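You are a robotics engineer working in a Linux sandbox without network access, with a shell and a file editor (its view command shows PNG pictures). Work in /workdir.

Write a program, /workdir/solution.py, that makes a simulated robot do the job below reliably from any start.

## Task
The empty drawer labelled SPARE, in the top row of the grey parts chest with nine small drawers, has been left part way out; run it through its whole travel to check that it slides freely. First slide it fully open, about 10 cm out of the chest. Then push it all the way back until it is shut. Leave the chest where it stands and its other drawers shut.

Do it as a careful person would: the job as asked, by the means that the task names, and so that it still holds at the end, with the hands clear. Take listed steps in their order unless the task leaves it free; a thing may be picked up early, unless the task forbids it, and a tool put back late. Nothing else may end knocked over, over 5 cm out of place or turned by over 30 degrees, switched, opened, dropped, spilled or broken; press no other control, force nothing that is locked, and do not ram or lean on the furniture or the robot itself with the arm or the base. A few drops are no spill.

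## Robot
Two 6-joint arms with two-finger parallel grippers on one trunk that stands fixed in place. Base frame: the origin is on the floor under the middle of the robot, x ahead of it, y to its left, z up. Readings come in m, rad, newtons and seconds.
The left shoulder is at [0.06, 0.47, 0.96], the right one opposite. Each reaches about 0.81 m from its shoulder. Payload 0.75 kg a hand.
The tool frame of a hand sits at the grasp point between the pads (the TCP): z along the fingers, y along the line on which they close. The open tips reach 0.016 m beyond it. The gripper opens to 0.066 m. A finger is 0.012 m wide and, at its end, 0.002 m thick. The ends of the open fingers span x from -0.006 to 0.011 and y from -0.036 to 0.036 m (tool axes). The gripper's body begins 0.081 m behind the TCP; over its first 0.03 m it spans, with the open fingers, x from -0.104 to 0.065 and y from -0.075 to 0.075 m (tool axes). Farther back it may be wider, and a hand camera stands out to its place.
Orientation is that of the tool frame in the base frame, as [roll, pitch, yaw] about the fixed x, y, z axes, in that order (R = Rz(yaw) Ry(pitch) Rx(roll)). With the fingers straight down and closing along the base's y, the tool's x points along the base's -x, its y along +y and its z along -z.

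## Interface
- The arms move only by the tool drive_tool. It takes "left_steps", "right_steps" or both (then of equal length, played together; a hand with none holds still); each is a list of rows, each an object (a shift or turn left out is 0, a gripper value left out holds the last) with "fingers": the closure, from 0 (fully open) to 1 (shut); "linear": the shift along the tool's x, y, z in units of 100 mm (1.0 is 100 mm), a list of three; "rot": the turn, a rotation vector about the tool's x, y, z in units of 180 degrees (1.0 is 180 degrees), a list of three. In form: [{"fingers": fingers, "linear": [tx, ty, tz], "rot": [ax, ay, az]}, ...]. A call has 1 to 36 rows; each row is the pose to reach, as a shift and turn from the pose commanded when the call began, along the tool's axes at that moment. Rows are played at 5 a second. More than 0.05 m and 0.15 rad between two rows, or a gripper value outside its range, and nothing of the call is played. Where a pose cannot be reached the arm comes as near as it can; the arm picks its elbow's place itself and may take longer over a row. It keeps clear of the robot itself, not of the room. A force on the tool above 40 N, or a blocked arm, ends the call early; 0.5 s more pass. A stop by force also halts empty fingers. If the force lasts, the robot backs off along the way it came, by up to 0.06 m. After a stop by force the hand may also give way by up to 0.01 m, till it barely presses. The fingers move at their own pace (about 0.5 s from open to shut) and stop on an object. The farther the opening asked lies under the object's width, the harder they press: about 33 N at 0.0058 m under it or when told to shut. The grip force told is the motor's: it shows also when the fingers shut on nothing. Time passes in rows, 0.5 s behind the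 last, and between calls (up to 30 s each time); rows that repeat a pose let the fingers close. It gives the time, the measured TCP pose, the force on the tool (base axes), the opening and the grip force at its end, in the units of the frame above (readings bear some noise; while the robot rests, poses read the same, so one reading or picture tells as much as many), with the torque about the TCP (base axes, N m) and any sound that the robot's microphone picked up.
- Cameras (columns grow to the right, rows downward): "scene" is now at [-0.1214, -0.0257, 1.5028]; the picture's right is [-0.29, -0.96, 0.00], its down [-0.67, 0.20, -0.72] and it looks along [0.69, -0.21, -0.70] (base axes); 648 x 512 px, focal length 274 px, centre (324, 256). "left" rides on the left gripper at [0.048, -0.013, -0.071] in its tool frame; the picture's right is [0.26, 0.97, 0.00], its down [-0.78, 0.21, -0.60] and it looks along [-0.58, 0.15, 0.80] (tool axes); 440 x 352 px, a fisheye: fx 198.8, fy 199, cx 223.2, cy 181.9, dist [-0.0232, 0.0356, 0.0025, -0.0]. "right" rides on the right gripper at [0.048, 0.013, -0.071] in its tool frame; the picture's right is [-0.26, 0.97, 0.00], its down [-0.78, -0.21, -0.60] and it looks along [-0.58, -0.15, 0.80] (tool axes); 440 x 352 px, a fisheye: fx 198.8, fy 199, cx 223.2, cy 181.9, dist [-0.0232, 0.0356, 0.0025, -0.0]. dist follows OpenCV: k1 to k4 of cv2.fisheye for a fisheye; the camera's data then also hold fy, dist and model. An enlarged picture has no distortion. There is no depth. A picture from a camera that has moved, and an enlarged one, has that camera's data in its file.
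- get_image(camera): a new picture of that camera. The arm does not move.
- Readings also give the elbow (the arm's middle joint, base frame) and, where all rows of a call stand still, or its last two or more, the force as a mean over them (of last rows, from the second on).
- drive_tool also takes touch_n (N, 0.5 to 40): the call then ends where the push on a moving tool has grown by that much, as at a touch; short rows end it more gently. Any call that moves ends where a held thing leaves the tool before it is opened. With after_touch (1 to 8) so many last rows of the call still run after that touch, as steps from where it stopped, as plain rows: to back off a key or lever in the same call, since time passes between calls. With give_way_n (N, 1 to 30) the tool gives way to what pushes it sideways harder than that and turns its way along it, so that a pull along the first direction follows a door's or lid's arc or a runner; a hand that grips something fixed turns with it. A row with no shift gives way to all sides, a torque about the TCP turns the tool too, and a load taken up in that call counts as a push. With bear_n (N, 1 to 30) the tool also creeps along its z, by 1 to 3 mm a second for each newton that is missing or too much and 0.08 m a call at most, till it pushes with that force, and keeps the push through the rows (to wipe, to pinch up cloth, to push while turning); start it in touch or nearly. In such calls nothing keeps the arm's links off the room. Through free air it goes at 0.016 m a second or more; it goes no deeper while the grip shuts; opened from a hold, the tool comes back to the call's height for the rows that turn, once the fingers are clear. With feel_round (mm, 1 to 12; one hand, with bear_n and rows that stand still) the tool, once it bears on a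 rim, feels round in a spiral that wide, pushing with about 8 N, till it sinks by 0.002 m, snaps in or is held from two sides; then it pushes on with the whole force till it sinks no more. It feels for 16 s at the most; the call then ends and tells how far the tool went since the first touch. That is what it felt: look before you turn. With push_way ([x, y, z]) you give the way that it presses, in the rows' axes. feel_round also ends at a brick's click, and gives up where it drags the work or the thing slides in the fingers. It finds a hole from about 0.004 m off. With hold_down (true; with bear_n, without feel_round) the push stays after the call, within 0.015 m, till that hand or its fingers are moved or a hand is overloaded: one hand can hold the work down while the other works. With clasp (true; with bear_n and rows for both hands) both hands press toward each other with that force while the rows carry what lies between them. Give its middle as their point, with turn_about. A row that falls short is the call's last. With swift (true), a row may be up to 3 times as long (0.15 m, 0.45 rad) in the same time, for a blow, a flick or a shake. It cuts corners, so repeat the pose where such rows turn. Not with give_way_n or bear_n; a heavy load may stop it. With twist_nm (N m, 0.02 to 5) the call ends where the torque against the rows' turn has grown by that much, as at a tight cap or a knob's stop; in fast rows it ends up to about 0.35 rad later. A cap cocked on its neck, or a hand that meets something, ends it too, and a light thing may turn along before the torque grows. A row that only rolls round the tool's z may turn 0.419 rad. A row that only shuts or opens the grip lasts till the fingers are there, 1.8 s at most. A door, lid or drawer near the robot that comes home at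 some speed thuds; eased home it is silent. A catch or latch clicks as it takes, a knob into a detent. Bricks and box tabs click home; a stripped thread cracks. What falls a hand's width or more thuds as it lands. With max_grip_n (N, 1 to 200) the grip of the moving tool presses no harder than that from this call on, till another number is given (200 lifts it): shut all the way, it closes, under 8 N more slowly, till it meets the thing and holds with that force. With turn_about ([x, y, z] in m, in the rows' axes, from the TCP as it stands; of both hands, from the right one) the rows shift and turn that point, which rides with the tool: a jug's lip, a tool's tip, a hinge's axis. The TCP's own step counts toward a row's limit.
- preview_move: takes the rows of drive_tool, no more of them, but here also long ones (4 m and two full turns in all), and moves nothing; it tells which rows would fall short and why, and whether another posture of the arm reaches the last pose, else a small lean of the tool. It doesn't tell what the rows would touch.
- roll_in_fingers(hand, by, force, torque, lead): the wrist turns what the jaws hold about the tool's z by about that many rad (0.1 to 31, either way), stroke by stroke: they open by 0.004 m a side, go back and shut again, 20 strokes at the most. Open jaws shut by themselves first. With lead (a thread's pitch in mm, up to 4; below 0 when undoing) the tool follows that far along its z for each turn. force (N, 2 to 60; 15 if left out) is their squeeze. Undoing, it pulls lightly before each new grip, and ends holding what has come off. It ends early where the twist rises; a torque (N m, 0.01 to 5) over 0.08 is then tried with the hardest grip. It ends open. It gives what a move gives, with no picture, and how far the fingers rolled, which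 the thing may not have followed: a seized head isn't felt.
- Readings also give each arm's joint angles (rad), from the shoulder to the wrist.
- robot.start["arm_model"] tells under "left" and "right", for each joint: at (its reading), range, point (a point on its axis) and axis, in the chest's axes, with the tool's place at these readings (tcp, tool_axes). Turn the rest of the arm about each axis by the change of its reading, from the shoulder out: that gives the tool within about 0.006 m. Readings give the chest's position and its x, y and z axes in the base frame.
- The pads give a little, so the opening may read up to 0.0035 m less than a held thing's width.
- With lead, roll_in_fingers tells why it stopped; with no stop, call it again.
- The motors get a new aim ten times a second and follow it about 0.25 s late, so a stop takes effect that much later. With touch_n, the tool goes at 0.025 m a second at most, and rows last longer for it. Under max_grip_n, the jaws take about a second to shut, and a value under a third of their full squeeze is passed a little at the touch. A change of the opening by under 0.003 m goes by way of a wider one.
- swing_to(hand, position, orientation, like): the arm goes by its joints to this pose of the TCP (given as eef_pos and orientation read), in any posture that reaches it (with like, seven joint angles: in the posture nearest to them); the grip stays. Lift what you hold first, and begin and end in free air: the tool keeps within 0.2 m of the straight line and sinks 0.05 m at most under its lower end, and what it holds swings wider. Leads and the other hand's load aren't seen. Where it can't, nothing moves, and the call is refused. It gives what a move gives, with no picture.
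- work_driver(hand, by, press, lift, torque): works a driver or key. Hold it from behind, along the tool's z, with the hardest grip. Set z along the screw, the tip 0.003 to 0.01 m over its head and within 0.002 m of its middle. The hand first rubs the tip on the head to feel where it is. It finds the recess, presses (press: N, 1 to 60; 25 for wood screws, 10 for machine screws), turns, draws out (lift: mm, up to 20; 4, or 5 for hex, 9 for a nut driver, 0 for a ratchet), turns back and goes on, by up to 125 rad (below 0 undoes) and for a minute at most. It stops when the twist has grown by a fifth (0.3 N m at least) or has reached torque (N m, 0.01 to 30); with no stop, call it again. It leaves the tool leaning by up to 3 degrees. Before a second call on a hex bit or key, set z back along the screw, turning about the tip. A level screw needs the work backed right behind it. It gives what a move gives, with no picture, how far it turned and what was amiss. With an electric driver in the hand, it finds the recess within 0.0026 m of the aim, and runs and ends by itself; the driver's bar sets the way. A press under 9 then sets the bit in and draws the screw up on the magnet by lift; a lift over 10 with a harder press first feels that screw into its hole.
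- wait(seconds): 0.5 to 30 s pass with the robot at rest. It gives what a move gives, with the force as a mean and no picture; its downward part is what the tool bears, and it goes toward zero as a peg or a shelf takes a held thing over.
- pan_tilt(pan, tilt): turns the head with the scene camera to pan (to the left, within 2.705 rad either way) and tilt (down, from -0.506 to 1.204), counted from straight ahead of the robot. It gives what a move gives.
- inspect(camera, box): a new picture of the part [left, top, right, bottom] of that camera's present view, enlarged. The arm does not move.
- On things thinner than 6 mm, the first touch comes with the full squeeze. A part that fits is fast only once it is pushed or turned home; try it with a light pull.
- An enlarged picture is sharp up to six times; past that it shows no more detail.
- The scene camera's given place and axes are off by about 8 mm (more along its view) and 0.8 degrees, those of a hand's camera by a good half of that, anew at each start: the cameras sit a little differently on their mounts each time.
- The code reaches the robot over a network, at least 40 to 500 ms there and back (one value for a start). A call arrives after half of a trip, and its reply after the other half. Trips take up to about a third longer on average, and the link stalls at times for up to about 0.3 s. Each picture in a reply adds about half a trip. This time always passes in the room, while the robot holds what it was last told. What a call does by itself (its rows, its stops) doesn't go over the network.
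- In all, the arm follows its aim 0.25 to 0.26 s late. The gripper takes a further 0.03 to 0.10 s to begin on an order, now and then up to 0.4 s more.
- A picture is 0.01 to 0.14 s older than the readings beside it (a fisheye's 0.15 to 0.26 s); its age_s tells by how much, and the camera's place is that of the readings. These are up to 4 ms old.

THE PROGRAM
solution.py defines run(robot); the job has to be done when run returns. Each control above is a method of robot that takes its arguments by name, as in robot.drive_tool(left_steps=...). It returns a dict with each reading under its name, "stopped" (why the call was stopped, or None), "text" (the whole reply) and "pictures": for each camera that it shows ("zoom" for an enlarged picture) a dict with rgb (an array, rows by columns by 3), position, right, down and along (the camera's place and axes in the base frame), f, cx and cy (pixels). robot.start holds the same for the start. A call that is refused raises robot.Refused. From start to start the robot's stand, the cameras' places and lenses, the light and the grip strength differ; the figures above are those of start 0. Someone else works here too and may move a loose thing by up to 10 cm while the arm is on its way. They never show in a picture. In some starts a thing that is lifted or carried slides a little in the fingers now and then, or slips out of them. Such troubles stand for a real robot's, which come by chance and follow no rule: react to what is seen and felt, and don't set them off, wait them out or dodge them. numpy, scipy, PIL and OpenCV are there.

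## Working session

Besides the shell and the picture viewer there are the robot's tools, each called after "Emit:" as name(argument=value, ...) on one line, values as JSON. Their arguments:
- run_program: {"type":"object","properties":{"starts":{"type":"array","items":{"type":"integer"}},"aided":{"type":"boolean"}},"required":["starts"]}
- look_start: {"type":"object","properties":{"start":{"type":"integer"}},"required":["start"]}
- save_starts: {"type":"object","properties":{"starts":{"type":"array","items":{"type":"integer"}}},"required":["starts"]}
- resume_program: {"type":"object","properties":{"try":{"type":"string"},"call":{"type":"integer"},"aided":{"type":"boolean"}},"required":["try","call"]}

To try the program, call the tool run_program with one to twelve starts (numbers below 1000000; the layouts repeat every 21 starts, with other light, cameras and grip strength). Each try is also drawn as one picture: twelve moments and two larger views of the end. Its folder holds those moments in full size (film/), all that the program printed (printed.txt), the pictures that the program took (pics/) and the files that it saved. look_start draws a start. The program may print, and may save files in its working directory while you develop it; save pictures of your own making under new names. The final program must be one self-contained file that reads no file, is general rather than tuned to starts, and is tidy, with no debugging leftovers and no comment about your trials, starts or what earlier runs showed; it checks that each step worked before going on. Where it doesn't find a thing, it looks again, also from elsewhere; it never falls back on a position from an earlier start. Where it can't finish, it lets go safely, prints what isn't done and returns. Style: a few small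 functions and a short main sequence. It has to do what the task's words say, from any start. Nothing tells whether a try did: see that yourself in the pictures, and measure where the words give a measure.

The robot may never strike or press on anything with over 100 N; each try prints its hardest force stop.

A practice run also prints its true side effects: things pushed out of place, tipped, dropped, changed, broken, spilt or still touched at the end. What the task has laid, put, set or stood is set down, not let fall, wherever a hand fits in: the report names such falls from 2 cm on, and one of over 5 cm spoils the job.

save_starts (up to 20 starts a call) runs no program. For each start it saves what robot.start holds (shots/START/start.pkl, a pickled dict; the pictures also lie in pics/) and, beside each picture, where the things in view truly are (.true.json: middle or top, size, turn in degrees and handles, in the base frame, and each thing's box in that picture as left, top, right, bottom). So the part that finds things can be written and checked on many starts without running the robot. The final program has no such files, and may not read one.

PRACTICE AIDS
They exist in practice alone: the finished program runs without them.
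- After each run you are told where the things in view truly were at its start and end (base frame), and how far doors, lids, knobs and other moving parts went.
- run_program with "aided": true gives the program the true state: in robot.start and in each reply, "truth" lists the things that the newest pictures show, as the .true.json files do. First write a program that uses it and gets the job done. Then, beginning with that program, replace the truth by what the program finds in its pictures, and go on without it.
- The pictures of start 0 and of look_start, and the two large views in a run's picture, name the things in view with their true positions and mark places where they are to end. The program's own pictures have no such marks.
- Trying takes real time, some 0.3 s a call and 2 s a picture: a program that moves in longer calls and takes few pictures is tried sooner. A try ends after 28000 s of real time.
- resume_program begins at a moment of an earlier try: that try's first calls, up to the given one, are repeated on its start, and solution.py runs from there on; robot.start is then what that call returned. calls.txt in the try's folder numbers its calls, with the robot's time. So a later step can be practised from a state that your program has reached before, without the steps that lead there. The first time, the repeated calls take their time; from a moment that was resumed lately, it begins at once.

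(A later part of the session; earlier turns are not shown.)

View /workdir/dev/m0.png

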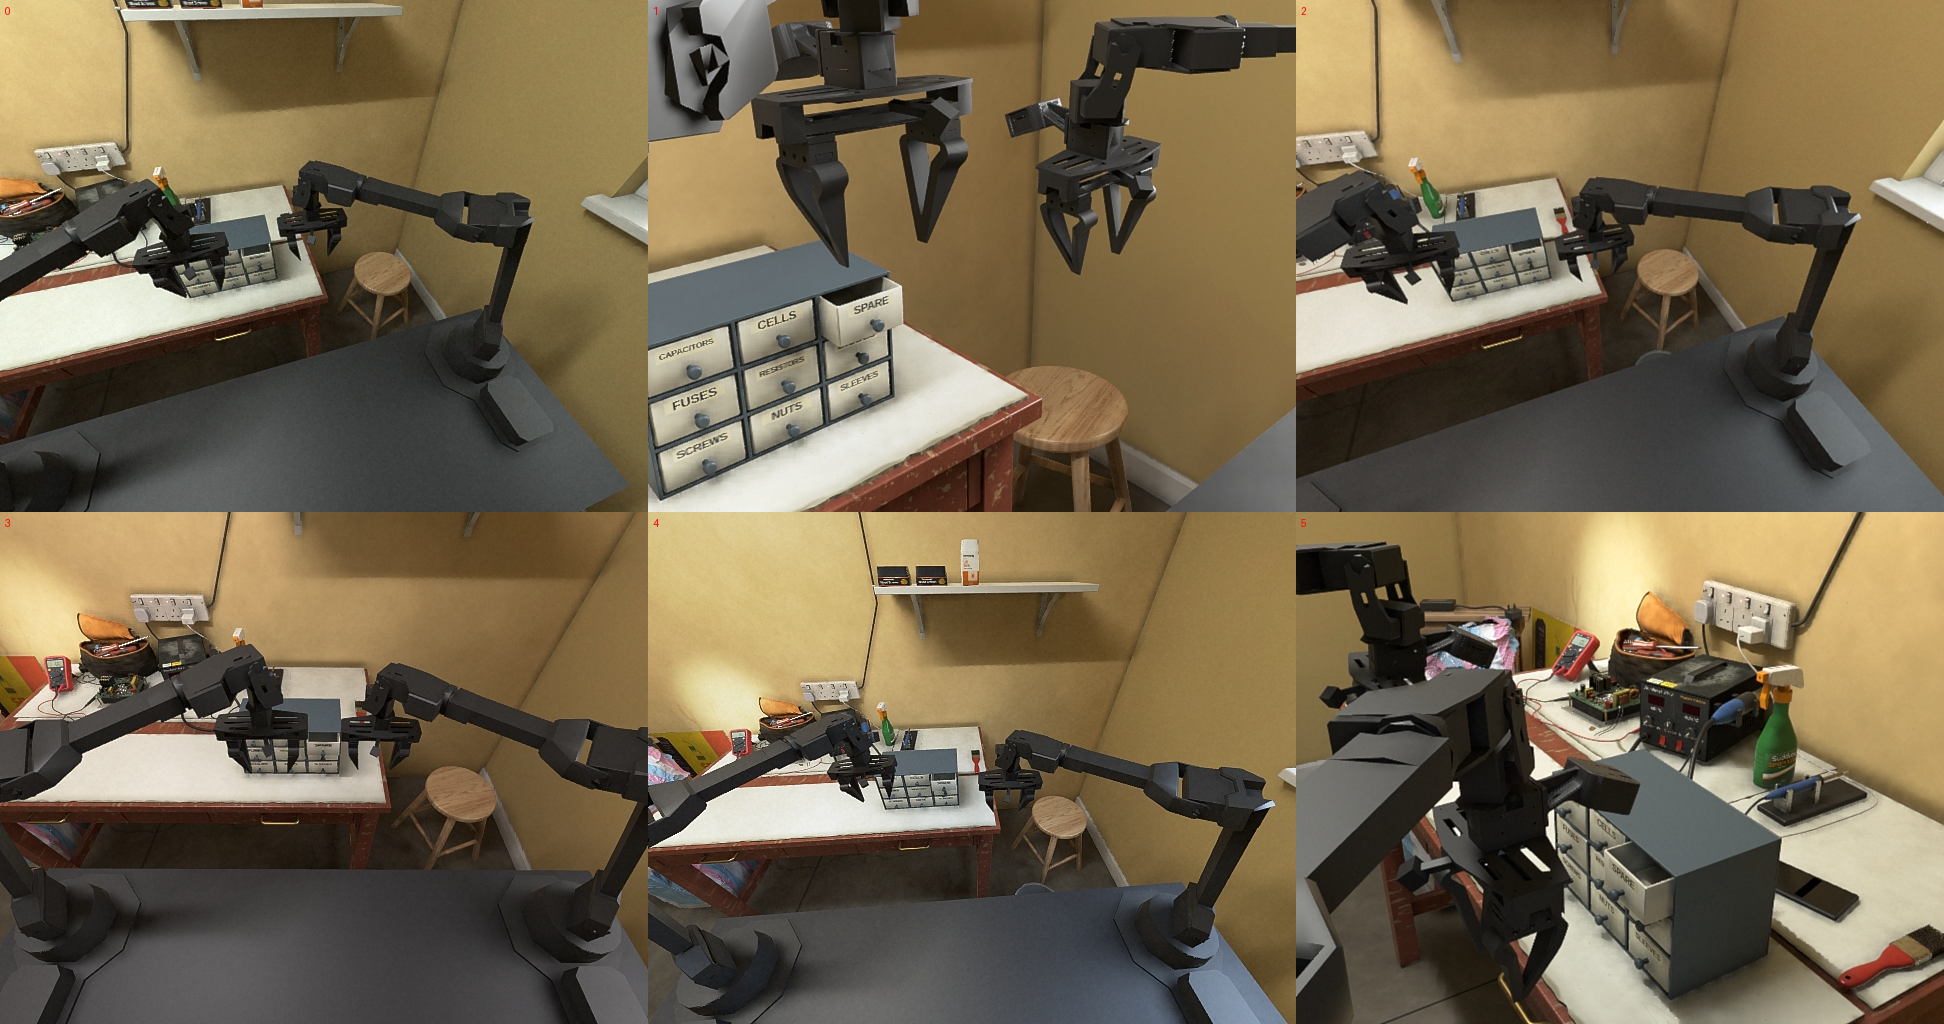

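View /workdir/dev/m2.png

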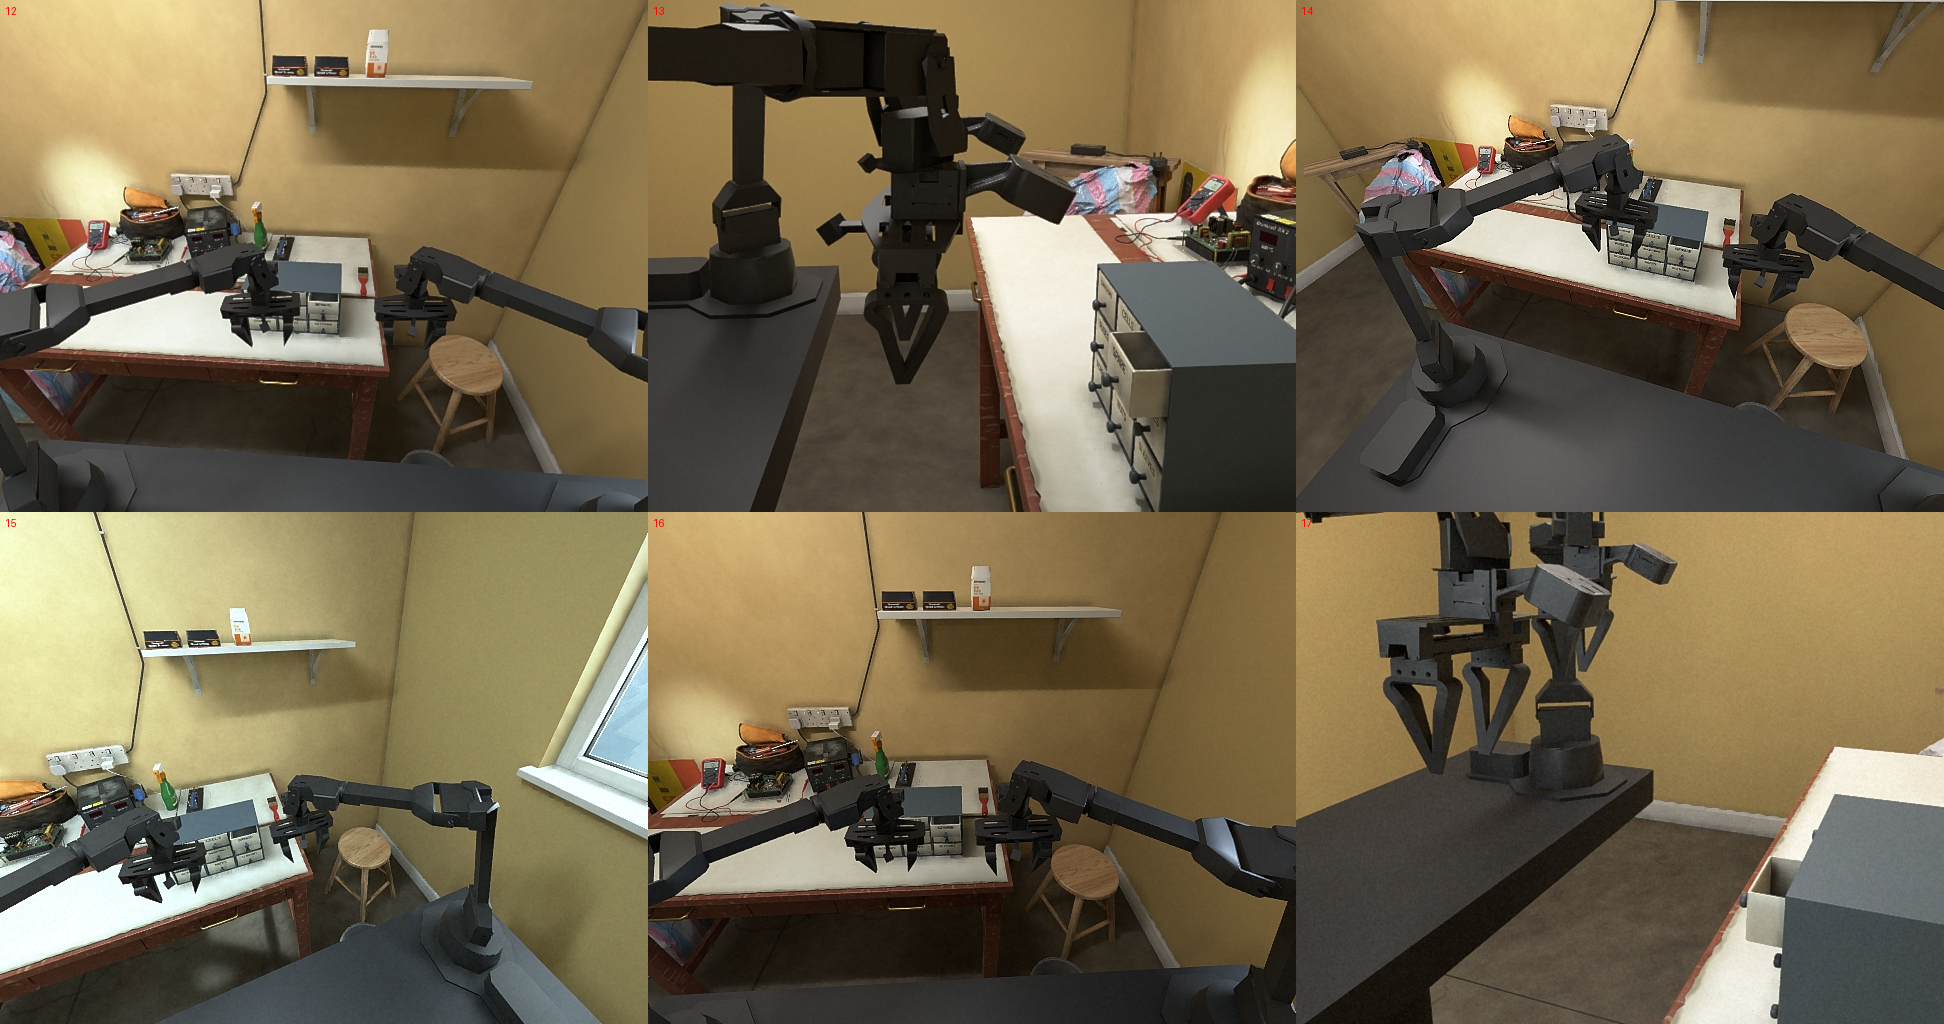

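```bash
cd /workdir; cat > dev/summ2.py <<'E'
import pickle,json,glob,numpy as np
from PIL import Image,ImageDraw
from scipy.spatial.transform import Rotation as Ro
np.set_printoptions(precision=3,suppress=True,linewidth=200)
ims=[]
for i in range(40):
    s=pickle.load(open(f'shots/{i}/start.pkl','rb'))
    out=[]
    for h in ['left','right']:
        p=s['pictures'][h]; R=Ro.from_euler('xyz',s[h+'_orientation']).as_matrix()
        out+= [R.T@(p['position']-s[h+'_eef_pos']),R.T@p['along'],R.T@p['right'],p['f'],p.get('model'),p['rgb'].shape[:2]]
    print(i,*out,list(s['pictures']))
    ims.append((s['pictures']['left']['rgb'],s['pictures']['right']['rgb']))
for k in range(4):
    W=Image.new('RGB',(440*4,352*4))
    for j in range(8):
      for h in range(2):
        im=Image.fromarray(ims[k*8+j][h]).resize((440,352)); ImageDraw.Draw(im).text((5,5),str(k*8+j)+'LR'[h],fill='red')
        W.paste(im,(440*((j%2)*2+h),352*(j//2)))
    W.save(f'dev/h{k}.png')
E
python3 dev/summ2.py
```

```text
0 [ 0.049 -0.013 -0.071] [-0.577  0.153  0.802] [ 0.255  0.967 -0.   ] 198.8 fisheye (352, 440) [ 0.048  0.013 -0.071] [-0.577 -0.152  0.802] [-0.256  0.967 -0.001] 198.8 fisheye (352, 440) ['scene', 'right', 'left']
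1 [ 0.048 -0.012 -0.072] [-0.574  0.154  0.804] [ 0.255  0.967 -0.002] 198.8 fisheye (352, 440) [ 0.048  0.013 -0.071] [-0.575 -0.15   0.804] [-0.255  0.967 -0.002] 198.8 fisheye (352, 440) ['scene', 'right', 'left']
2 [ 0.048 -0.012 -0.072] [-0.576  0.153  0.803] [ 0.256  0.967 -0.001] 198.8 fisheye (352, 440) [ 0.048  0.013 -0.071] [-0.576 -0.153  0.803] [-0.257  0.966  0.   ] 198.8 fisheye (352, 440) ['scene', 'right', 'left']
3 [ 0.048 -0.012 -0.072] [-0.576  0.154  0.803] [ 0.257  0.966 -0.001] 198.8 fisheye (352, 440) [ 0.048  0.013 -0.071] [-0.577 -0.151  0.803] [-0.255  0.967 -0.001] 198.8 fisheye (352, 440) ['scene', 'right', 'left']
4 [ 0.048 -0.014 -0.072] [-0.575  0.154  0.803] [ 0.257  0.966 -0.001] 198.8 fisheye (352, 440) [ 0.048  0.013 -0.071] [-0.575 -0.153  0.804] [-0.256  0.967  0.001] 198.8 fisheye (352, 440) ['scene', 'right', 'left']
5 [ 0.048 -0.012 -0.072] [-0.577  0.152  0.803] [0.256 0.967 0.001] 198.8 fisheye (352, 440) [ 0.048  0.013 -0.071] [-0.577 -0.152  0.802] [-0.255  0.967 -0.001] 198.8 fisheye (352, 440) ['scene', 'right', 'left']
6 [ 0.049 -0.013 -0.072] [-0.576  0.153  0.803] [0.257 0.966 0.   ] 198.8 fisheye (352, 440) [ 0.048  0.012 -0.071] [-0.577 -0.15   0.803] [-0.253  0.967 -0.001] 198.8 fisheye (352, 440) ['scene', 'right', 'left']
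7 [ 0.048 -0.012 -0.072] [-0.577  0.152  0.802] [ 0.254  0.967 -0.   ] 198.8 fisheye (352, 440) [ 0.048  0.013 -0.071] [-0.577 -0.154  0.802] [-0.257  0.966  0.   ] 198.8 fisheye (352, 440) ['scene', 'right', 'left']
8 [ 0.048 -0.013 -0.072] [-0.576  0.153  0.803] [ 0.256  0.967 -0.   ] 198.8 fisheye (352, 440) [ 0.048  0.013 -0.071] [-0.577 -0.152  0.803] [-0.256  0.967 -0.001] 198.8 fisheye (352, 440) ['scene', 'right', 'left']
9 [ 0.047 -0.012 -0.072] [-0.577  0.154  0.802] [ 0.255  0.967 -0.002] 198.8 fisheye (352, 440) [ 0.048  0.013 -0.071] [-0.577 -0.153  0.802] [-0.257  0.966 -0.   ] 198.8 fisheye (352, 440) ['scene', 'right', 'left']
10 [ 0.047 -0.013 -0.072] [-0.577  0.151  0.803] [0.255 0.967 0.002] 198.8 fisheye (352, 440) [ 0.048  0.013 -0.071] [-0.577 -0.153  0.802] [-0.257  0.966 -0.   ] 198.8 fisheye (352, 440) ['scene', 'right', 'left']
11 [ 0.048 -0.013 -0.072] [-0.577  0.152  0.803] [0.256 0.967 0.   ] 198.8 fisheye (352, 440) [ 0.048  0.013 -0.071] [-0.577 -0.154  0.802] [-0.257  0.966  0.   ] 198.8 fisheye (352, 440) ['scene', 'right', 'left']
12 [ 0.048 -0.012 -0.072] [-0.576  0.151  0.803] [0.257 0.966 0.002] 198.8 fisheye (352, 440) [ 0.048  0.013 -0.071] [-0.577 -0.154  0.802] [-0.256  0.967  0.002] 198.8 fisheye (352, 440) ['scene', 'right', 'left']
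13 [ 0.048 -0.013 -0.071] [-0.578  0.151  0.802] [0.254 0.967 0.001] 198.8 fisheye (352, 440) [ 0.048  0.013 -0.071] [-0.576 -0.155  0.803] [-0.258  0.966  0.002] 198.8 fisheye (352, 440) ['scene', 'right', 'left']
14 [ 0.047 -0.012 -0.072] [-0.576  0.155  0.803] [ 0.257  0.966 -0.002] 198.8 fisheye (352, 440) [ 0.048  0.013 -0.071] [-0.577 -0.151  0.803] [-0.255  0.967 -0.002] 198.8 fisheye (352, 440) ['scene', 'right', 'left']
15 [ 0.045 -0.012 -0.068] [-0.577  0.153  0.802] [ 0.256  0.967 -0.   ] 198.8 fisheye (352, 440) [ 0.048  0.013 -0.071] [-0.577 -0.153  0.802] [-0.256  0.967  0.   ] 198.8 fisheye (352, 440) ['scene', 'right', 'left']
16 [ 0.049 -0.012 -0.072] [-0.577  0.151  0.803] [0.254 0.967 0.001] 198.8 fisheye (352, 440) [ 0.048  0.012 -0.071] [-0.577 -0.155  0.802] [-0.258  0.966  0.001] 198.8 fisheye (352, 440) ['scene', 'right', 'left']
17 [ 0.047 -0.012 -0.071] [-0.576  0.155  0.802] [ 0.258  0.966 -0.001] 198.8 fisheye (352, 440) [ 0.048  0.013 -0.071] [-0.576 -0.152  0.803] [-0.255  0.967  0.001] 198.8 fisheye (352, 440) ['scene', 'right', 'left']
18 [ 0.048 -0.012 -0.072] [-0.578  0.152  0.802] [0.256 0.967 0.001] 198.8 fisheye (352, 440) [ 0.048  0.013 -0.071] [-0.578 -0.154  0.802] [-0.256  0.967  0.001] 198.8 fisheye (352, 440) ['scene', 'right', 'left']
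19 [ 0.048 -0.012 -0.072] [-0.578  0.153  0.802] [0.256 0.967 0.   ] 198.8 fisheye (352, 440) [ 0.048  0.013 -0.071] [-0.578 -0.153  0.802] [-0.256  0.967  0.   ] 198.8 fisheye (352, 440) ['scene', 'right', 'left']
20 [ 0.047 -0.013 -0.072] [-0.577  0.153  0.802] [ 0.256  0.967 -0.001] 198.8 fisheye (352, 440) [ 0.048  0.013 -0.071] [-0.576 -0.153  0.803] [-0.257  0.967 -0.   ] 198.8 fisheye (352, 440) ['scene', 'right', 'left']
21 [ 0.049 -0.013 -0.072] [-0.577  0.153  0.803] [ 0.255  0.967 -0.   ] 198.8 fisheye (352, 440) [ 0.048  0.013 -0.071] [-0.576 -0.153  0.803] [-0.257  0.967  0.001] 198.8 fisheye (352, 440) ['scene', 'right', 'left']
22 [ 0.048 -0.013 -0.072] [-0.579  0.153  0.801] [0.257 0.966 0.001] 198.8 fisheye (352, 440) [ 0.048  0.013 -0.071] [-0.578 -0.152  0.801] [-0.255  0.967 -0.   ] 198.8 fisheye (352, 440) ['scene', 'right', 'left']
23 [ 0.048 -0.014 -0.072] [-0.577  0.152  0.802] [0.257 0.967 0.001] 198.8 fisheye (352, 440) [ 0.048  0.013 -0.071] [-0.577 -0.154  0.802] [-0.256  0.967  0.002] 198.8 fisheye (352, 440) ['scene', 'right', 'left']
24 [ 0.049 -0.013 -0.072] [-0.576  0.151  0.803] [0.256 0.967 0.001] 198.8 fisheye (352, 440) [ 0.048  0.012 -0.071] [-0.578 -0.154  0.802] [-0.255  0.967  0.002] 198.8 fisheye (352, 440) ['scene', 'right', 'left']
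25 [ 0.047 -0.013 -0.071] [-0.578  0.155  0.801] [ 0.257  0.966 -0.002] 198.8 fisheye (352, 440) [ 0.048  0.013 -0.071] [-0.578 -0.151  0.802] [-0.255  0.967 -0.002] 198.8 fisheye (352, 440) ['scene', 'right', 'left']
26 [ 0.048 -0.012 -0.071] [-0.576  0.153  0.803] [ 0.256  0.967 -0.   ] 198.8 fisheye (352, 440) [ 0.048  0.013 -0.071] [-0.577 -0.153  0.803] [-0.256  0.967  0.   ] 198.8 fisheye (352, 440) ['scene', 'right', 'left']
27 [ 0.048 -0.013 -0.072] [-0.577  0.155  0.802] [ 0.256  0.967 -0.003] 198.8 fisheye (352, 440) [ 0.048  0.012 -0.071] [-0.577 -0.152  0.803] [-0.257  0.966 -0.002] 198.8 fisheye (352, 440) ['scene', 'right', 'left']
28 [ 0.047 -0.013 -0.072] [-0.577  0.153  0.802] [0.256 0.967 0.   ] 198.8 fisheye (352, 440) [ 0.048  0.013 -0.071] [-0.577 -0.153  0.802] [-0.256  0.967  0.   ] 198.8 fisheye (352, 440) ['scene', 'right', 'left']
29 [ 0.048 -0.014 -0.072] [-0.576  0.151  0.803] [0.256 0.967 0.002] 198.8 fisheye (352, 440) [ 0.048  0.012 -0.071] [-0.575 -0.154  0.803] [-0.256  0.967  0.001] 198.8 fisheye (352, 440) ['scene', 'right', 'left']
30 [ 0.048 -0.013 -0.071] [-0.578  0.154  0.802] [ 0.257  0.967 -0.   ] 198.8 fisheye (352, 440) [ 0.048  0.013 -0.071] [-0.577 -0.153  0.802] [-0.254  0.967  0.001] 198.8 fisheye (352, 440) ['scene', 'right', 'left']
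31 [ 0.048 -0.012 -0.072] [-0.578  0.152  0.802] [0.256 0.967 0.002] 198.8 fisheye (352, 440) [ 0.048  0.013 -0.071] [-0.577 -0.154  0.802] [-0.256  0.967  0.001] 198.8 fisheye (352, 440) ['scene', 'right', 'left']
32 [ 0.049 -0.013 -0.072] [-0.576  0.152  0.803] [ 0.255  0.967 -0.001] 198.8 fisheye (352, 440) [ 0.048  0.013 -0.071] [-0.577 -0.153  0.803] [-0.257  0.966 -0.001] 198.8 fisheye (352, 440) ['scene', 'right', 'left']
33 [ 0.048 -0.012 -0.072] [-0.577  0.151  0.803] [0.256 0.967 0.002] 198.8 fisheye (352, 440) [ 0.048  0.013 -0.071] [-0.577 -0.152  0.802] [-0.254  0.967  0.   ] 198.8 fisheye (352, 440) ['scene', 'right', 'left']
34 [ 0.048 -0.013 -0.072] [-0.577  0.152  0.803] [ 0.253  0.967 -0.001] 198.8 fisheye (352, 440) [ 0.048  0.012 -0.071] [-0.575 -0.153  0.804] [-0.256  0.967  0.   ] 198.8 fisheye (352, 440) ['scene', 'right', 'left']
35 [ 0.049 -0.013 -0.072] [-0.579  0.151  0.801] [0.256 0.967 0.003] 198.8 fisheye (352, 440) [ 0.048  0.012 -0.071] [-0.579 -0.155  0.8  ] [-0.258  0.966  0.001] 198.8 fisheye (352, 440) ['scene', 'right', 'left']
36 [ 0.048 -0.013 -0.072] [-0.577  0.153  0.802] [ 0.254  0.967 -0.001] 198.8 fisheye (352, 440) [ 0.048  0.012 -0.071] [-0.577 -0.153  0.802] [-0.257  0.966 -0.001] 198.8 fisheye (352, 440) ['scene', 'right', 'left']
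37 [ 0.049 -0.012 -0.072] [-0.577  0.153  0.802] [ 0.256  0.967 -0.   ] 198.8 fisheye (352, 440) [ 0.048  0.013 -0.071] [-0.578 -0.153  0.802] [-0.256  0.967 -0.   ] 198.8 fisheye (352, 440) ['scene', 'right', 'left']
38 [ 0.049 -0.012 -0.072] [-0.577  0.151  0.803] [0.255 0.967 0.002] 198.8 fisheye (352, 440) [ 0.048  0.012 -0.071] [-0.577 -0.155  0.802] [-0.257  0.966  0.001] 198.8 fisheye (352, 440) ['scene', 'right', 'left']
39 [ 0.048 -0.012 -0.071] [-0.577  0.152  0.803] [0.256 0.967 0.002] 198.8 fisheye (352, 440) [ 0.048  0.013 -0.071] [-0.577 -0.154  0.802] [-0.256  0.967  0.001] 198.8 fisheye (352, 440) ['scene', 'right', 'left']
```

View /workdir/dev/h0.png

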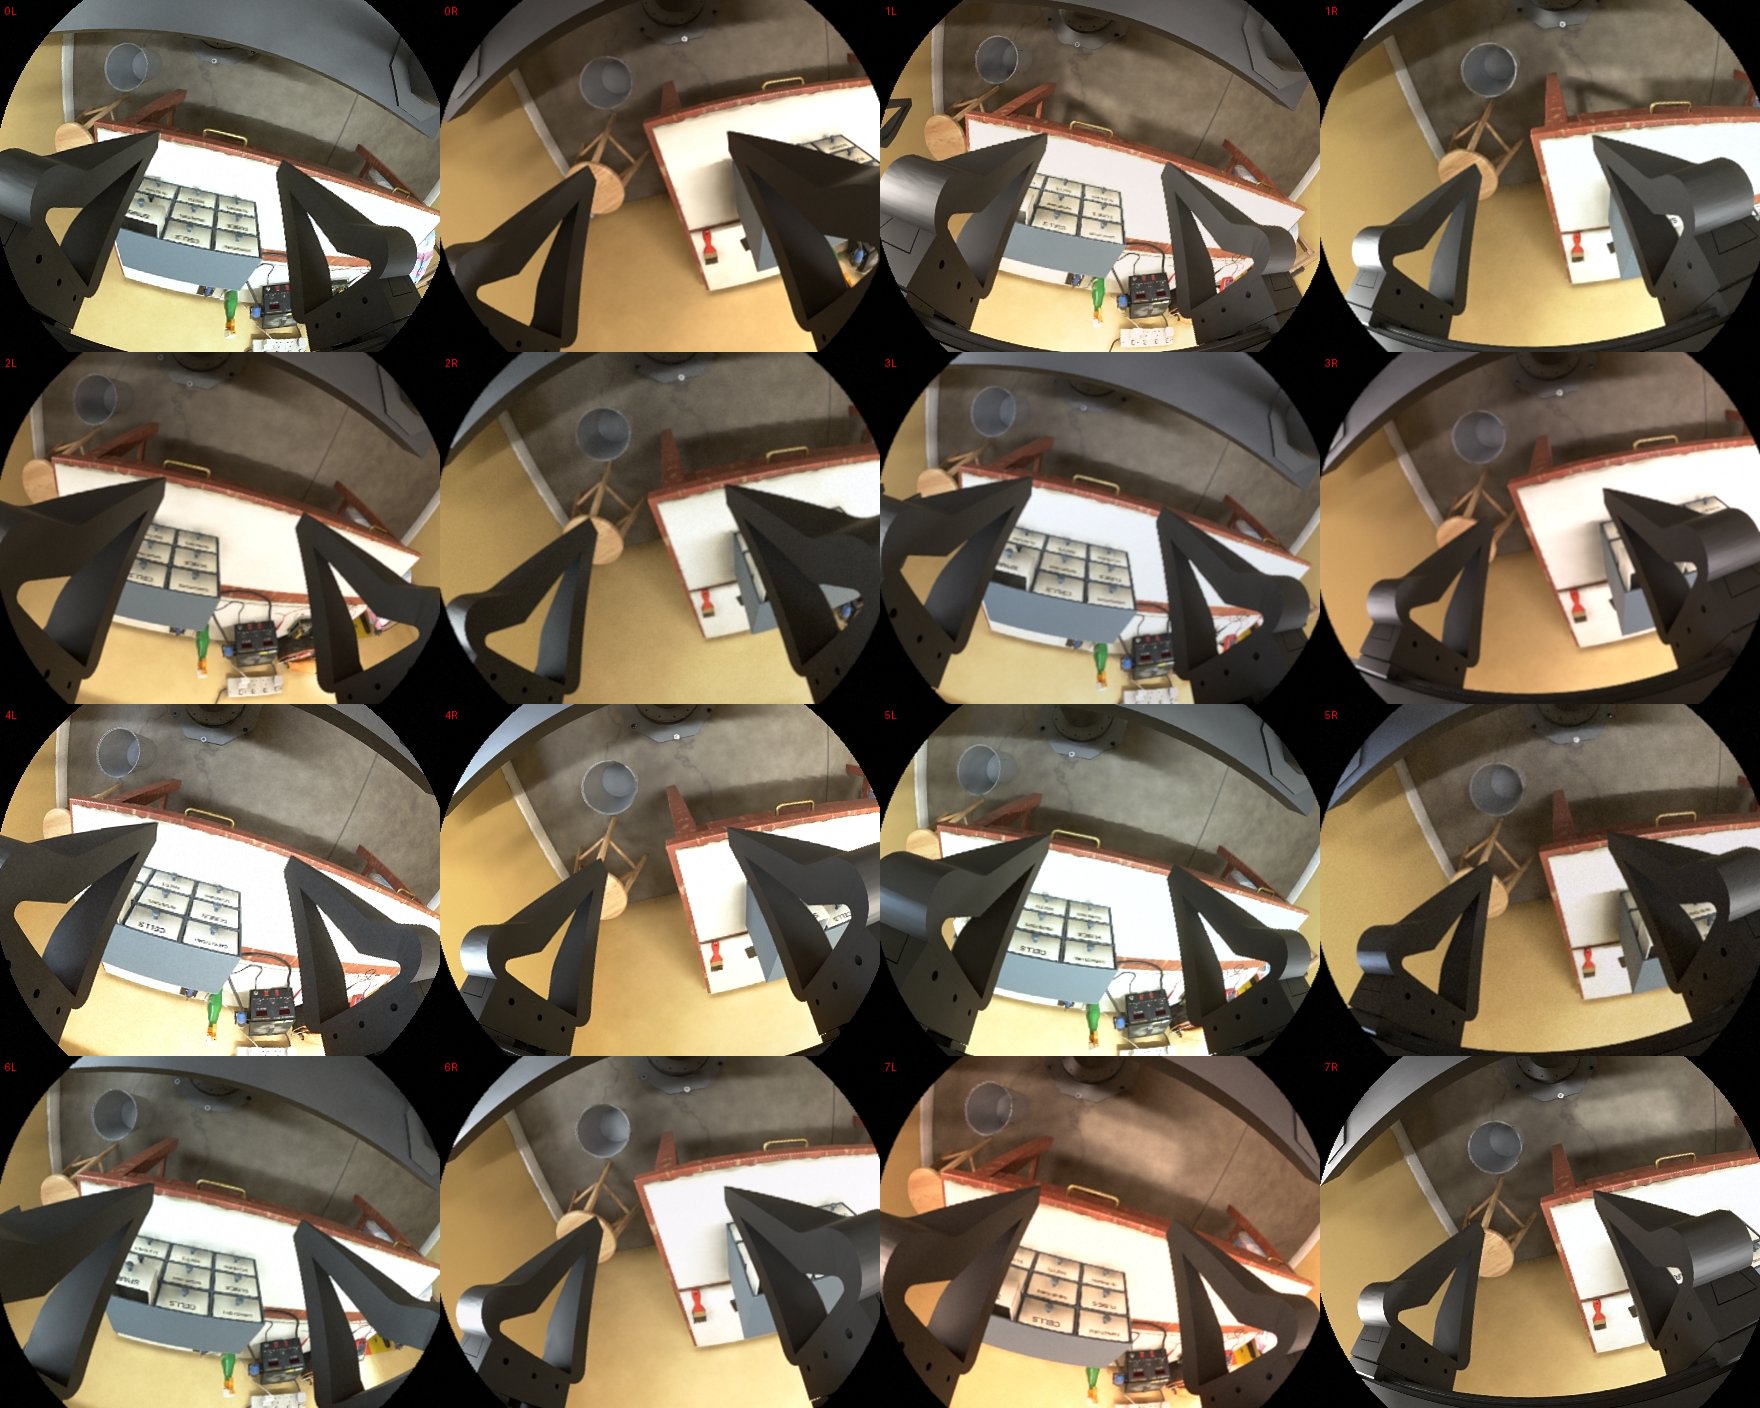

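```bash
cd /workdir; cat > dev/base.py <<'E'
import pickle, json
import numpy as np
from scipy.spatial.transform import Rotation as Rot
np.set_printoptions(precision=4, suppress=True, linewidth=200)

def tool_rot(pitch, yaw=0.0):
    c, s = np.cos(pitch), np.sin(pitch)
    R = np.array([[-s, 0, c], [0, 1, 0], [-c, 0, -s]])
    return Rot.from_euler('z', yaw).as_matrix() @ R

class Arm:
    def __init__(s, robot, hand):
        s.robot, s.hand, s.r = robot, hand, robot.start
    @property
    def p(s): return np.array(s.r[s.hand + '_eef_pos'])
    @property
    def R(s): return Rot.from_euler('xyz', s.r[s.hand + '_orientation']).as_matrix()
    def swing(s, p, R):
        s.r = s.robot.swing_to(hand=s.hand, position=list(map(float, p)), orientation=list(map(float, Rot.from_matrix(R).as_euler('xyz'))))
    def shift(s, d, rv=(0, 0, 0), fingers=None, step=0.02, hold=1, **kw):
        d = s.R.T @ np.array(d, float); rv = np.array(rv, float)
        n = int(max(1, np.ceil(np.linalg.norm(d) / step), np.ceil(np.linalg.norm(rv) / 0.1)))
        rows = []
        for k in list(range(1, n + 1)) + [n] * hold:
            row = {'linear': list(map(float, d * k / n * 10)), 'rot': list(map(float, rv * k / n / np.pi))}
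            if fingers is not None: row['fingers'] = fingers
            rows.append(row)
        s.r = s.robot.drive_tool(**{s.hand + '_steps': rows}, **kw)
    def goto(s, p, R=None, **kw):
        rv = (0, 0, 0) if R is None else Rot.from_matrix(s.R.T @ R).as_rotvec()
        s.shift(np.array(p) - s.p, rv, **kw)
    def say(s, tag):
        r = s.r; h = s.hand
        print(tag, 't', r['clock'], 'p', s.p, 'o', r[h + '_orientation'], 'F', r[h + '_force'], 'w', r[h + '_width'], r[h + '_grasp_force'], 'stop', r['stopped'], list(r.get('pictures', {})), flush=True)
def thing(r, name):
    t = r.get('truth')
    if isinstance(t, dict): t = t['things']
    for x in t or []:
        if x['name'] == name: return x
E
cat > dev/e1.py <<'E'
def run(robot):
    log = []
    knob = np.array(thing(robot.start, 'spare drawer')['handles'][0])
    print(knob)
    R_ = Arm(robot, 'right'); L = Arm(robot, 'left')
    R_.swing([0.30, -0.35, 1.10], tool_rot(np.pi / 2)); R_.say('park'); print(R_.r['text'])
    R = tool_rot(np.radians(35))
    L.swing(knob + [-0.16, 0.06, 0.03], R); L.say('view'); print(L.r['text'])
    def pic(tag, box=None):
        r = robot.get_image(camera='left') if box is None else robot.inspect(camera='left', box=box)
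        log.append((tag, r)); return r
    r = pic('view'); print(r['text'], r.keys())
    r = pic('viewz', [110, 60, 330, 236]); print(r['text'], {k: v for k, v in r['pictures']['zoom'].items() if k != 'rgb'}, r['pictures']['zoom']['rgb'].shape)
    L.goto(knob + [-0.06, 0, 0], R); L.say('near'); print(L.r['text'], L.r.keys())
    pic('near'); pic('nearz', [130, 90, 320, 242])
    L.shift([0, 0, 0], fingers=1.0); L.say('shut')
    pic('shut'); pic('shutz', [180, 110, 270, 182])
    L.shift([0, 0, 0], fingers=0.5); L.say('half')
    pic('half')
    pickle.dump(log, open('log.pkl', 'wb'))
E
cat dev/base.py dev/e1.py > solution.py
```

```text
(no output)
```

Emit:
run_program(starts=[0], aided=true)

```text
start 0: the program ran to its end; ended at 9 s after 12 calls; force stops 0; side effects: none; picture: runs/003_start0/film.png
truly, at the start (base frame, m): spare drawer middle [0.54, -0.005, 0.913], slid to 0.035 (shut 0.0, open 0.105); diodes drawer middle [0.575, -0.005, 0.857], slid to 0.0 (shut 0.0, open 0.105); cells drawer middle [0.575, 0.09, 0.913], slid to 0.0 (shut 0.0, open 0.105); capacitors drawer middle [0.575, 0.185, 0.913], slid to 0.0 (shut 0.0, open 0.105); sleeves drawer middle [0.575, -0.005, 0.801], slid to -0.0 (shut 0.0, open 0.105); resistors drawer middle [0.575, 0.09, 0.857], slid to 0.0 (shut 0.0, open 0.105); parts chest middle [0.58, 0.09, 0.866], turned -90.0 degrees; fuses drawer middle [0.575, 0.185, 0.857], slid to 0.0 (shut 0.0, open 0.105); nuts drawer middle [0.575, 0.09, 0.801], slid to 0.0 (shut 0.0, open 0.105); screws drawer middle [0.575, 0.185, 0.801], slid to 0.0 (shut 0.0, open 0.105)
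truly, at the end (base frame, m): spare drawer middle [0.54, -0.005, 0.913], slid to 0.035 (shut 0.0, open 0.105); diodes drawer middle [0.575, -0.005, 0.857], slid to 0.0 (shut 0.0, open 0.105); cells drawer middle [0.575, 0.09, 0.913], slid to 0.0 (shut 0.0, open 0.105); resistors drawer middle [0.575, 0.09, 0.857], slid to 0.0 (shut 0.0, open 0.105); sleeves drawer middle [0.575, -0.005, 0.801], slid to -0.0 (shut 0.0, open 0.105); parts chest middle [0.58, 0.09, 0.866], turned -90.0 degrees; nuts drawer middle [0.575, 0.09, 0.801], slid to 0.0 (shut 0.0, open 0.105); capacitors drawer middle [0.575, 0.185, 0.913], slid to 0.0 (shut 0.0, open 0.105); fuses drawer middle [0.575, 0.185, 0.857], slid to 0.0 (shut 0.0, open 0.105); screws drawer middle [0.575, 0.185, 0.801], slid to 0.0 (shut 0.0, open 0.105); right bench drawer middle [0.581, 0.125, 0.666], slid to 0.0 (shut 0.0, open 0.3); paint brush middle [0.78, -0.145, 0.787], turned -2.0 degrees
truly, parts that move: spare drawer slides from 0 (shut) to 105 (open) mm: 35 at the start, 35 to 35 on the way, 35 at the end; diodes drawer slides from 0 (shut) to 105 (open) mm: 0 at the start, 0 to 0 on the way, 0 at the end; cells drawer slides from 0 (shut) to 105 (open) mm: 0 at the start, 0 to 0 on the way, 0 at the end; capacitors drawer slides from 0 (shut) to 105 (open) mm: 0 at the start, 0 to 0 on the way, 0 at the end; sleeves drawer slides from 0 (shut) to 105 (open) mm: -0 at the start, -0 to -0 on the way, -0 at the end; resistors drawer slides from 0 (shut) to 105 (open) mm: 0 at the start, 0 to 0 on the way, 0 at the end; fuses drawer slides from 0 (shut) to 105 (open) mm: 0 at the start, 0 to 0 on the way, 0 at the end; nuts drawer slides from 0 (shut) to 105 (open) mm: 0 at the start, 0 to 0 on the way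, 0 at the end
]
left_torque: [0.17, 0.0, 0.21]
left_width: 0.0661
left_grasp_force: 0.0
left_joint angles: [1.389, 0.382, 0.0, 1.744, -1.087, 1.131, 1.953]
left_elbow: [0.09, 0.3058, 1.2161]
right_eef_pos: [0.3035, -0.347, 1.0929]
right_orientation: [-3.133, -0.016, 3.142]
right_force: [10.7, 6.7, 3.7]
right_torque: [0.19, -0.3, -0.05]
right_width: 0.0661
right_grasp_force: 0.1
right_joint angles: [0.468, -0.269, 0.0, 1.747, 0.0, 1.682, 0.468]
right_elbow: [0.04, -0.48, 1.2654]
chest position: [0.0, 0.0, 0.96]
chest axes: [[1.0, 0.0, 0.0], [0.0, 1.0, 0.0], [0.0, 0.0, 1.0]]
head pan, tilt: [-0.291, 0.773]
taken dict_keys(['stopped', 'text', 'taken', 'truth', 'pictures'])
1.53 times; it has an f, cx and cy of its own {'position': array([0.2123, 0.0425, 0.9448]), 'right': array([-0.1514,  0.9673, -0.2038]), 'down': array([-0.0366,  0.2006,  0.979 ]), 'along': array([0.9878, 0.1557, 0.005 ]), 'f': 303.4, 'cx': 227.9, 'cy': 294.5, 'age_s': 0.212} (440, 440, 3)
near t 5.7 p [ 0.3948 -0.0022  0.9086] o [3.121, 0.956, 3.127] F [-7.6, 16.6, 2.0] w 0.0661 0.1 stop None []
clock: 5.7
left_eef_pos: [0.3948, -0.0022, 0.9086]
left_orientation: [3.121, 0.956, 3.127]
left_force: [-7.6, 16.6, 2.0]
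left_torque: [0.15, -0.1, 0.26]
left_width: 0.0661
left_grasp_force: 0.1
left_joint angles: [1.223, 0.679, 0.0, 1.349, -1.093, 1.051, 1.775]
left_elbow: [0.1401, 0.249, 1.1559]
right_eef_pos: [0.3032, -0.3473, 1.0928]
right_orientation: [-3.133, -0.017, 3.142]
right_force: [9.7, 6.1, 4.0]
right_torque: [0.16, -0.25, -0.03]
right_width: 0.0661
right_grasp_force: 0.1
right_joint angles: [0.468, -0.269, 0.0, 1.749, 0.0, 1.682, 0.468]
right_elbow: [0.04, -0.48, 1.2654]
left joints allow a turn about the tool's z of: [4.712, -1.222]
chest position: [0.0, 0.0, 0.96]
chest axes: [[1.0, 0.0, 0.0], [0.0, 1.0, 0.0], [0.0, 0.0, 1.0]]
head pan, tilt: [-0.291, 0.773] dict_keys(['stopped', 'text', 'clock', 'left_eef_pos', 'left_orientation', 'left_force', 'left_torque', 'left_width', 'left_grasp_force', 'left_joint angles', 'left_elbow', 'right_eef_pos', 'right_orientation', 'right_force', 'right_torque', 'right_width', 'right_grasp_force', 'right_joint angles', 'right_elbow', "left joints allow a turn about the tool's z of", 'chest position', 'chest axes', 'head pan, tilt', 'truth', 'pictures'])
shut t 7.3 p [ 0.3953 -0.0035  0.9075] o [3.119, 0.958, 3.121] F [-4.1, 12.4, 2.3] w 0.0 25.1 stop None []
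half t 8.8 p [ 0.3955 -0.0035  0.9077] o [3.119, 0.96, 3.121] F [-3.2, 9.1, 1.5] w 0.0331 0.1 stop None []
```

```bash
cd /workdir; ls -R runs/003_start0 | head -60; head -c 1500 runs/003_start0/printed.txt; cat runs/003_start0/calls.txt
```

```text
runs/003_start0:
calls.txt
film
film.png
log.pkl
pics
printed.txt
solution.py

runs/003_start0/film:
00_0s.png
01_0s.png
02_0s.png
03_6s.png
04_6s.png
05_6s.png
06_6s.png
07_6s.png
08_6s.png
09_9s.png
10_9s.png
11_9s.png

runs/003_start0/pics:
000_left.json
000_left.png
000_right.json
000_right.png
000_scene.json
000_scene.png
003_left.json
003_left.png
004_zoom.json
004_zoom.png
007_left.json
007_left.png
008_zoom.json
008_zoom.png
010_left.json
010_left.png
011_zoom.json
011_zoom.png
013_left.json
013_left.png
[ 0.458 -0.005  0.914]
park t 1.4 p [ 0.3042 -0.346   1.0934] o [-3.135, -0.014, -3.14] F [11.9, 7.5, 5.1] w 0.0661 0.1 stop None []
clock: 1.4
left_eef_pos: [0.2694, 0.1089, 1.0865]
left_orientation: [3.133, -0.005, 3.14]
left_force: [4.0, -7.7, 5.9]
left_torque: [0.24, 0.12, 0.02]
left_width: 0.0661
left_grasp_force: 0.0
left_joint angles: [1.045, 0.218, 0.0, 1.199, 0.002, 1.735, 1.042]
left_elbow: [0.1219, 0.3639, 1.2399]
right_eef_pos: [0.3042, -0.346, 1.0934]
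right_orientation: [-3.135, -0.014, -3.14]
right_force: [11.9, 7.5, 5.1]
right_torque: [0.28, -0.34, -0.03]
right_width: 0.0661
right_grasp_force: 0.1
right_joint angles: [0.469, -0.267, 0.0, 1.744, 0.0, 1.681, 0.468]
right_elbow: [0.041, -0.4801, 1.2649]
chest position: [0.0, 0.0, 0.96]
chest axes: [[1.0, -0.0001, 0.0], [0.0001, 1.0, 0.0], [0.0, 0.0, 1.0]]
head pan, tilt: [-0.291, 0.773]
view t 3.5 p [0.2986 0.0559 0.9423] o [3.136, 0.95, 3.141] F [1.5, -3.2, 5.0] w 0.0661 0.0 stop None []
clock: 3.5
left_eef_pos: [0.2986, 0.0559, 0.9423]
left_orientation: [3.136, 0.95, 3.141]
left_force: [1.5, -3.2, 5.0]
left_torque: [0.17, 0.0, 0.21]
left_width: 0.0661
left_grasp_force: 0.0
left_joint angles: [1.389, 0.382, 0.0, 1.744, -1.087, 1.131, 1.953]
left_elbow: [0.09, 0.3058, 1.2161]
right_eef_pos: [0.3035, -0.347, 1.0929]
right_orientation: [-3.133, -0.016, 3.142]
right_force: [10.7, 6.7, 3.7]
right_torque: [0.19, -0.3, -0.05]
right_width: 0.0661
right_grasp_force: 0.1
right_joint angles: [0.468, -0.269, 0.0, 1.747, 0.0,1 1.4 s swing_to
2 3.5 s swing_to
3 3.6 s get_image
4 3.7 s inspect
5 5.7 s drive_tool
6 5.8 s get_image
7 5.9 s inspect
8 7.3 s drive_tool
9 7.4 s get_image
10 7.5 s inspect
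11 8.8 s drive_tool
12 8.8 s get_image
```

View /workdir/runs/003_start0/film.png

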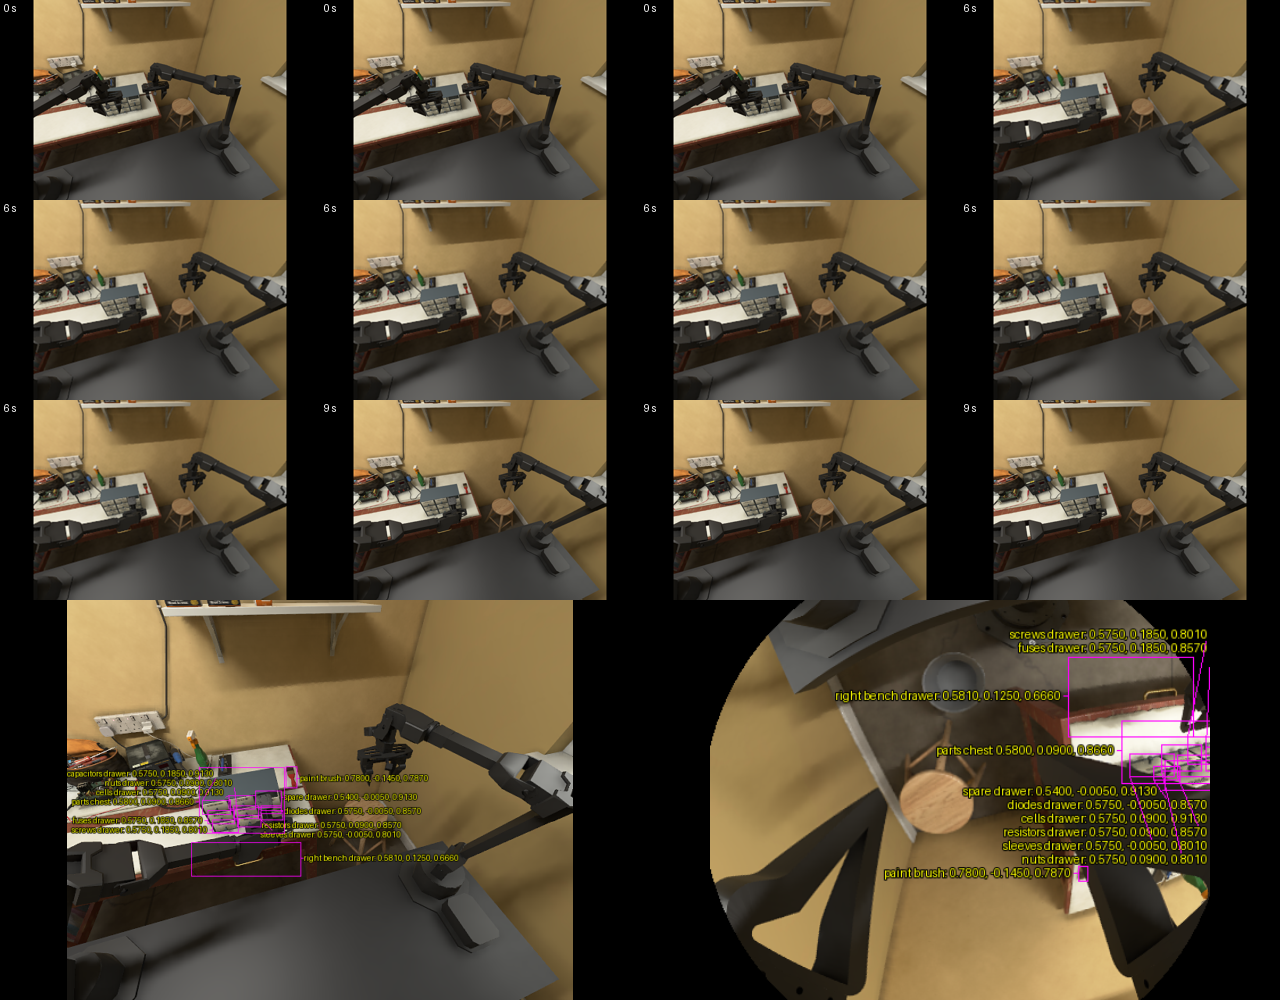

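```bash
cd /workdir; cat > dev/mont.py <<'E'
import sys
from PIL import Image
def mont(files,out,cols=3,w=660,rot=True):
    ims=[Image.open(f).convert('RGB') if isinstance(f,str) else Image.fromarray(f) for f in files]
    ims=[i.resize((w,int(i.height*w/i.width)),Image.LANCZOS) for i in ims]
    if rot: ims=[i.rotate(180) for i in ims]
    h=max(i.height for i in ims); rows=(len(ims)+cols-1)//cols
    W=Image.new('RGB',(w*cols,h*rows))
    for k,i in enumerate(ims): W.paste(i,(w*(k%cols),h*(k//cols)))
    W.save(out)
if __name__=='__main__': mont(sys.argv[4:],sys.argv[1],int(sys.argv[2]),int(sys.argv[3]))
E
P=runs/003_start0/pics; python3 dev/mont.py dev/a.png 3 640 $P/003_left.png $P/007_left.png $P/010_left.png $P/004_zoom.png $P/008_zoom.png $P/011_zoom.png; cat $P/008_zoom.json $P/011_zoom.json $P/010_left.json
```

```text
{"position": [0.3088, -0.0154, 0.9108], "right": [-0.149, 0.9691, -0.1967], "down": [-0.0412, 0.1927, 0.9804], "along": [0.9879, 0.1541, 0.0111], "f": 388.8, "cx": 215.0, "cy": 260.2, "age_s": 0.209}{"position": [0.3092, -0.0158, 0.9094], "right": [-0.1443, 0.97, -0.1959], "down": [-0.0424, 0.1917, 0.9806], "along": [0.9886, 0.1499, 0.0135], "f": 909.5, "cx": 210.5, "cy": 395.4, "age_s": 0.204}{"position": [0.3092, -0.0158, 0.9094], "right": [-0.1443, 0.97, -0.1959], "down": [-0.0424, 0.1917, 0.9806], "along": [0.9886, 0.1499, 0.0134], "f": 198.8, "cx": 223.2, "cy": 181.9, "fy": 199.0, "dist": [-0.0232, 0.0356, 0.0025, -0.0], "model": "fisheye", "age_s": 0.208}
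```

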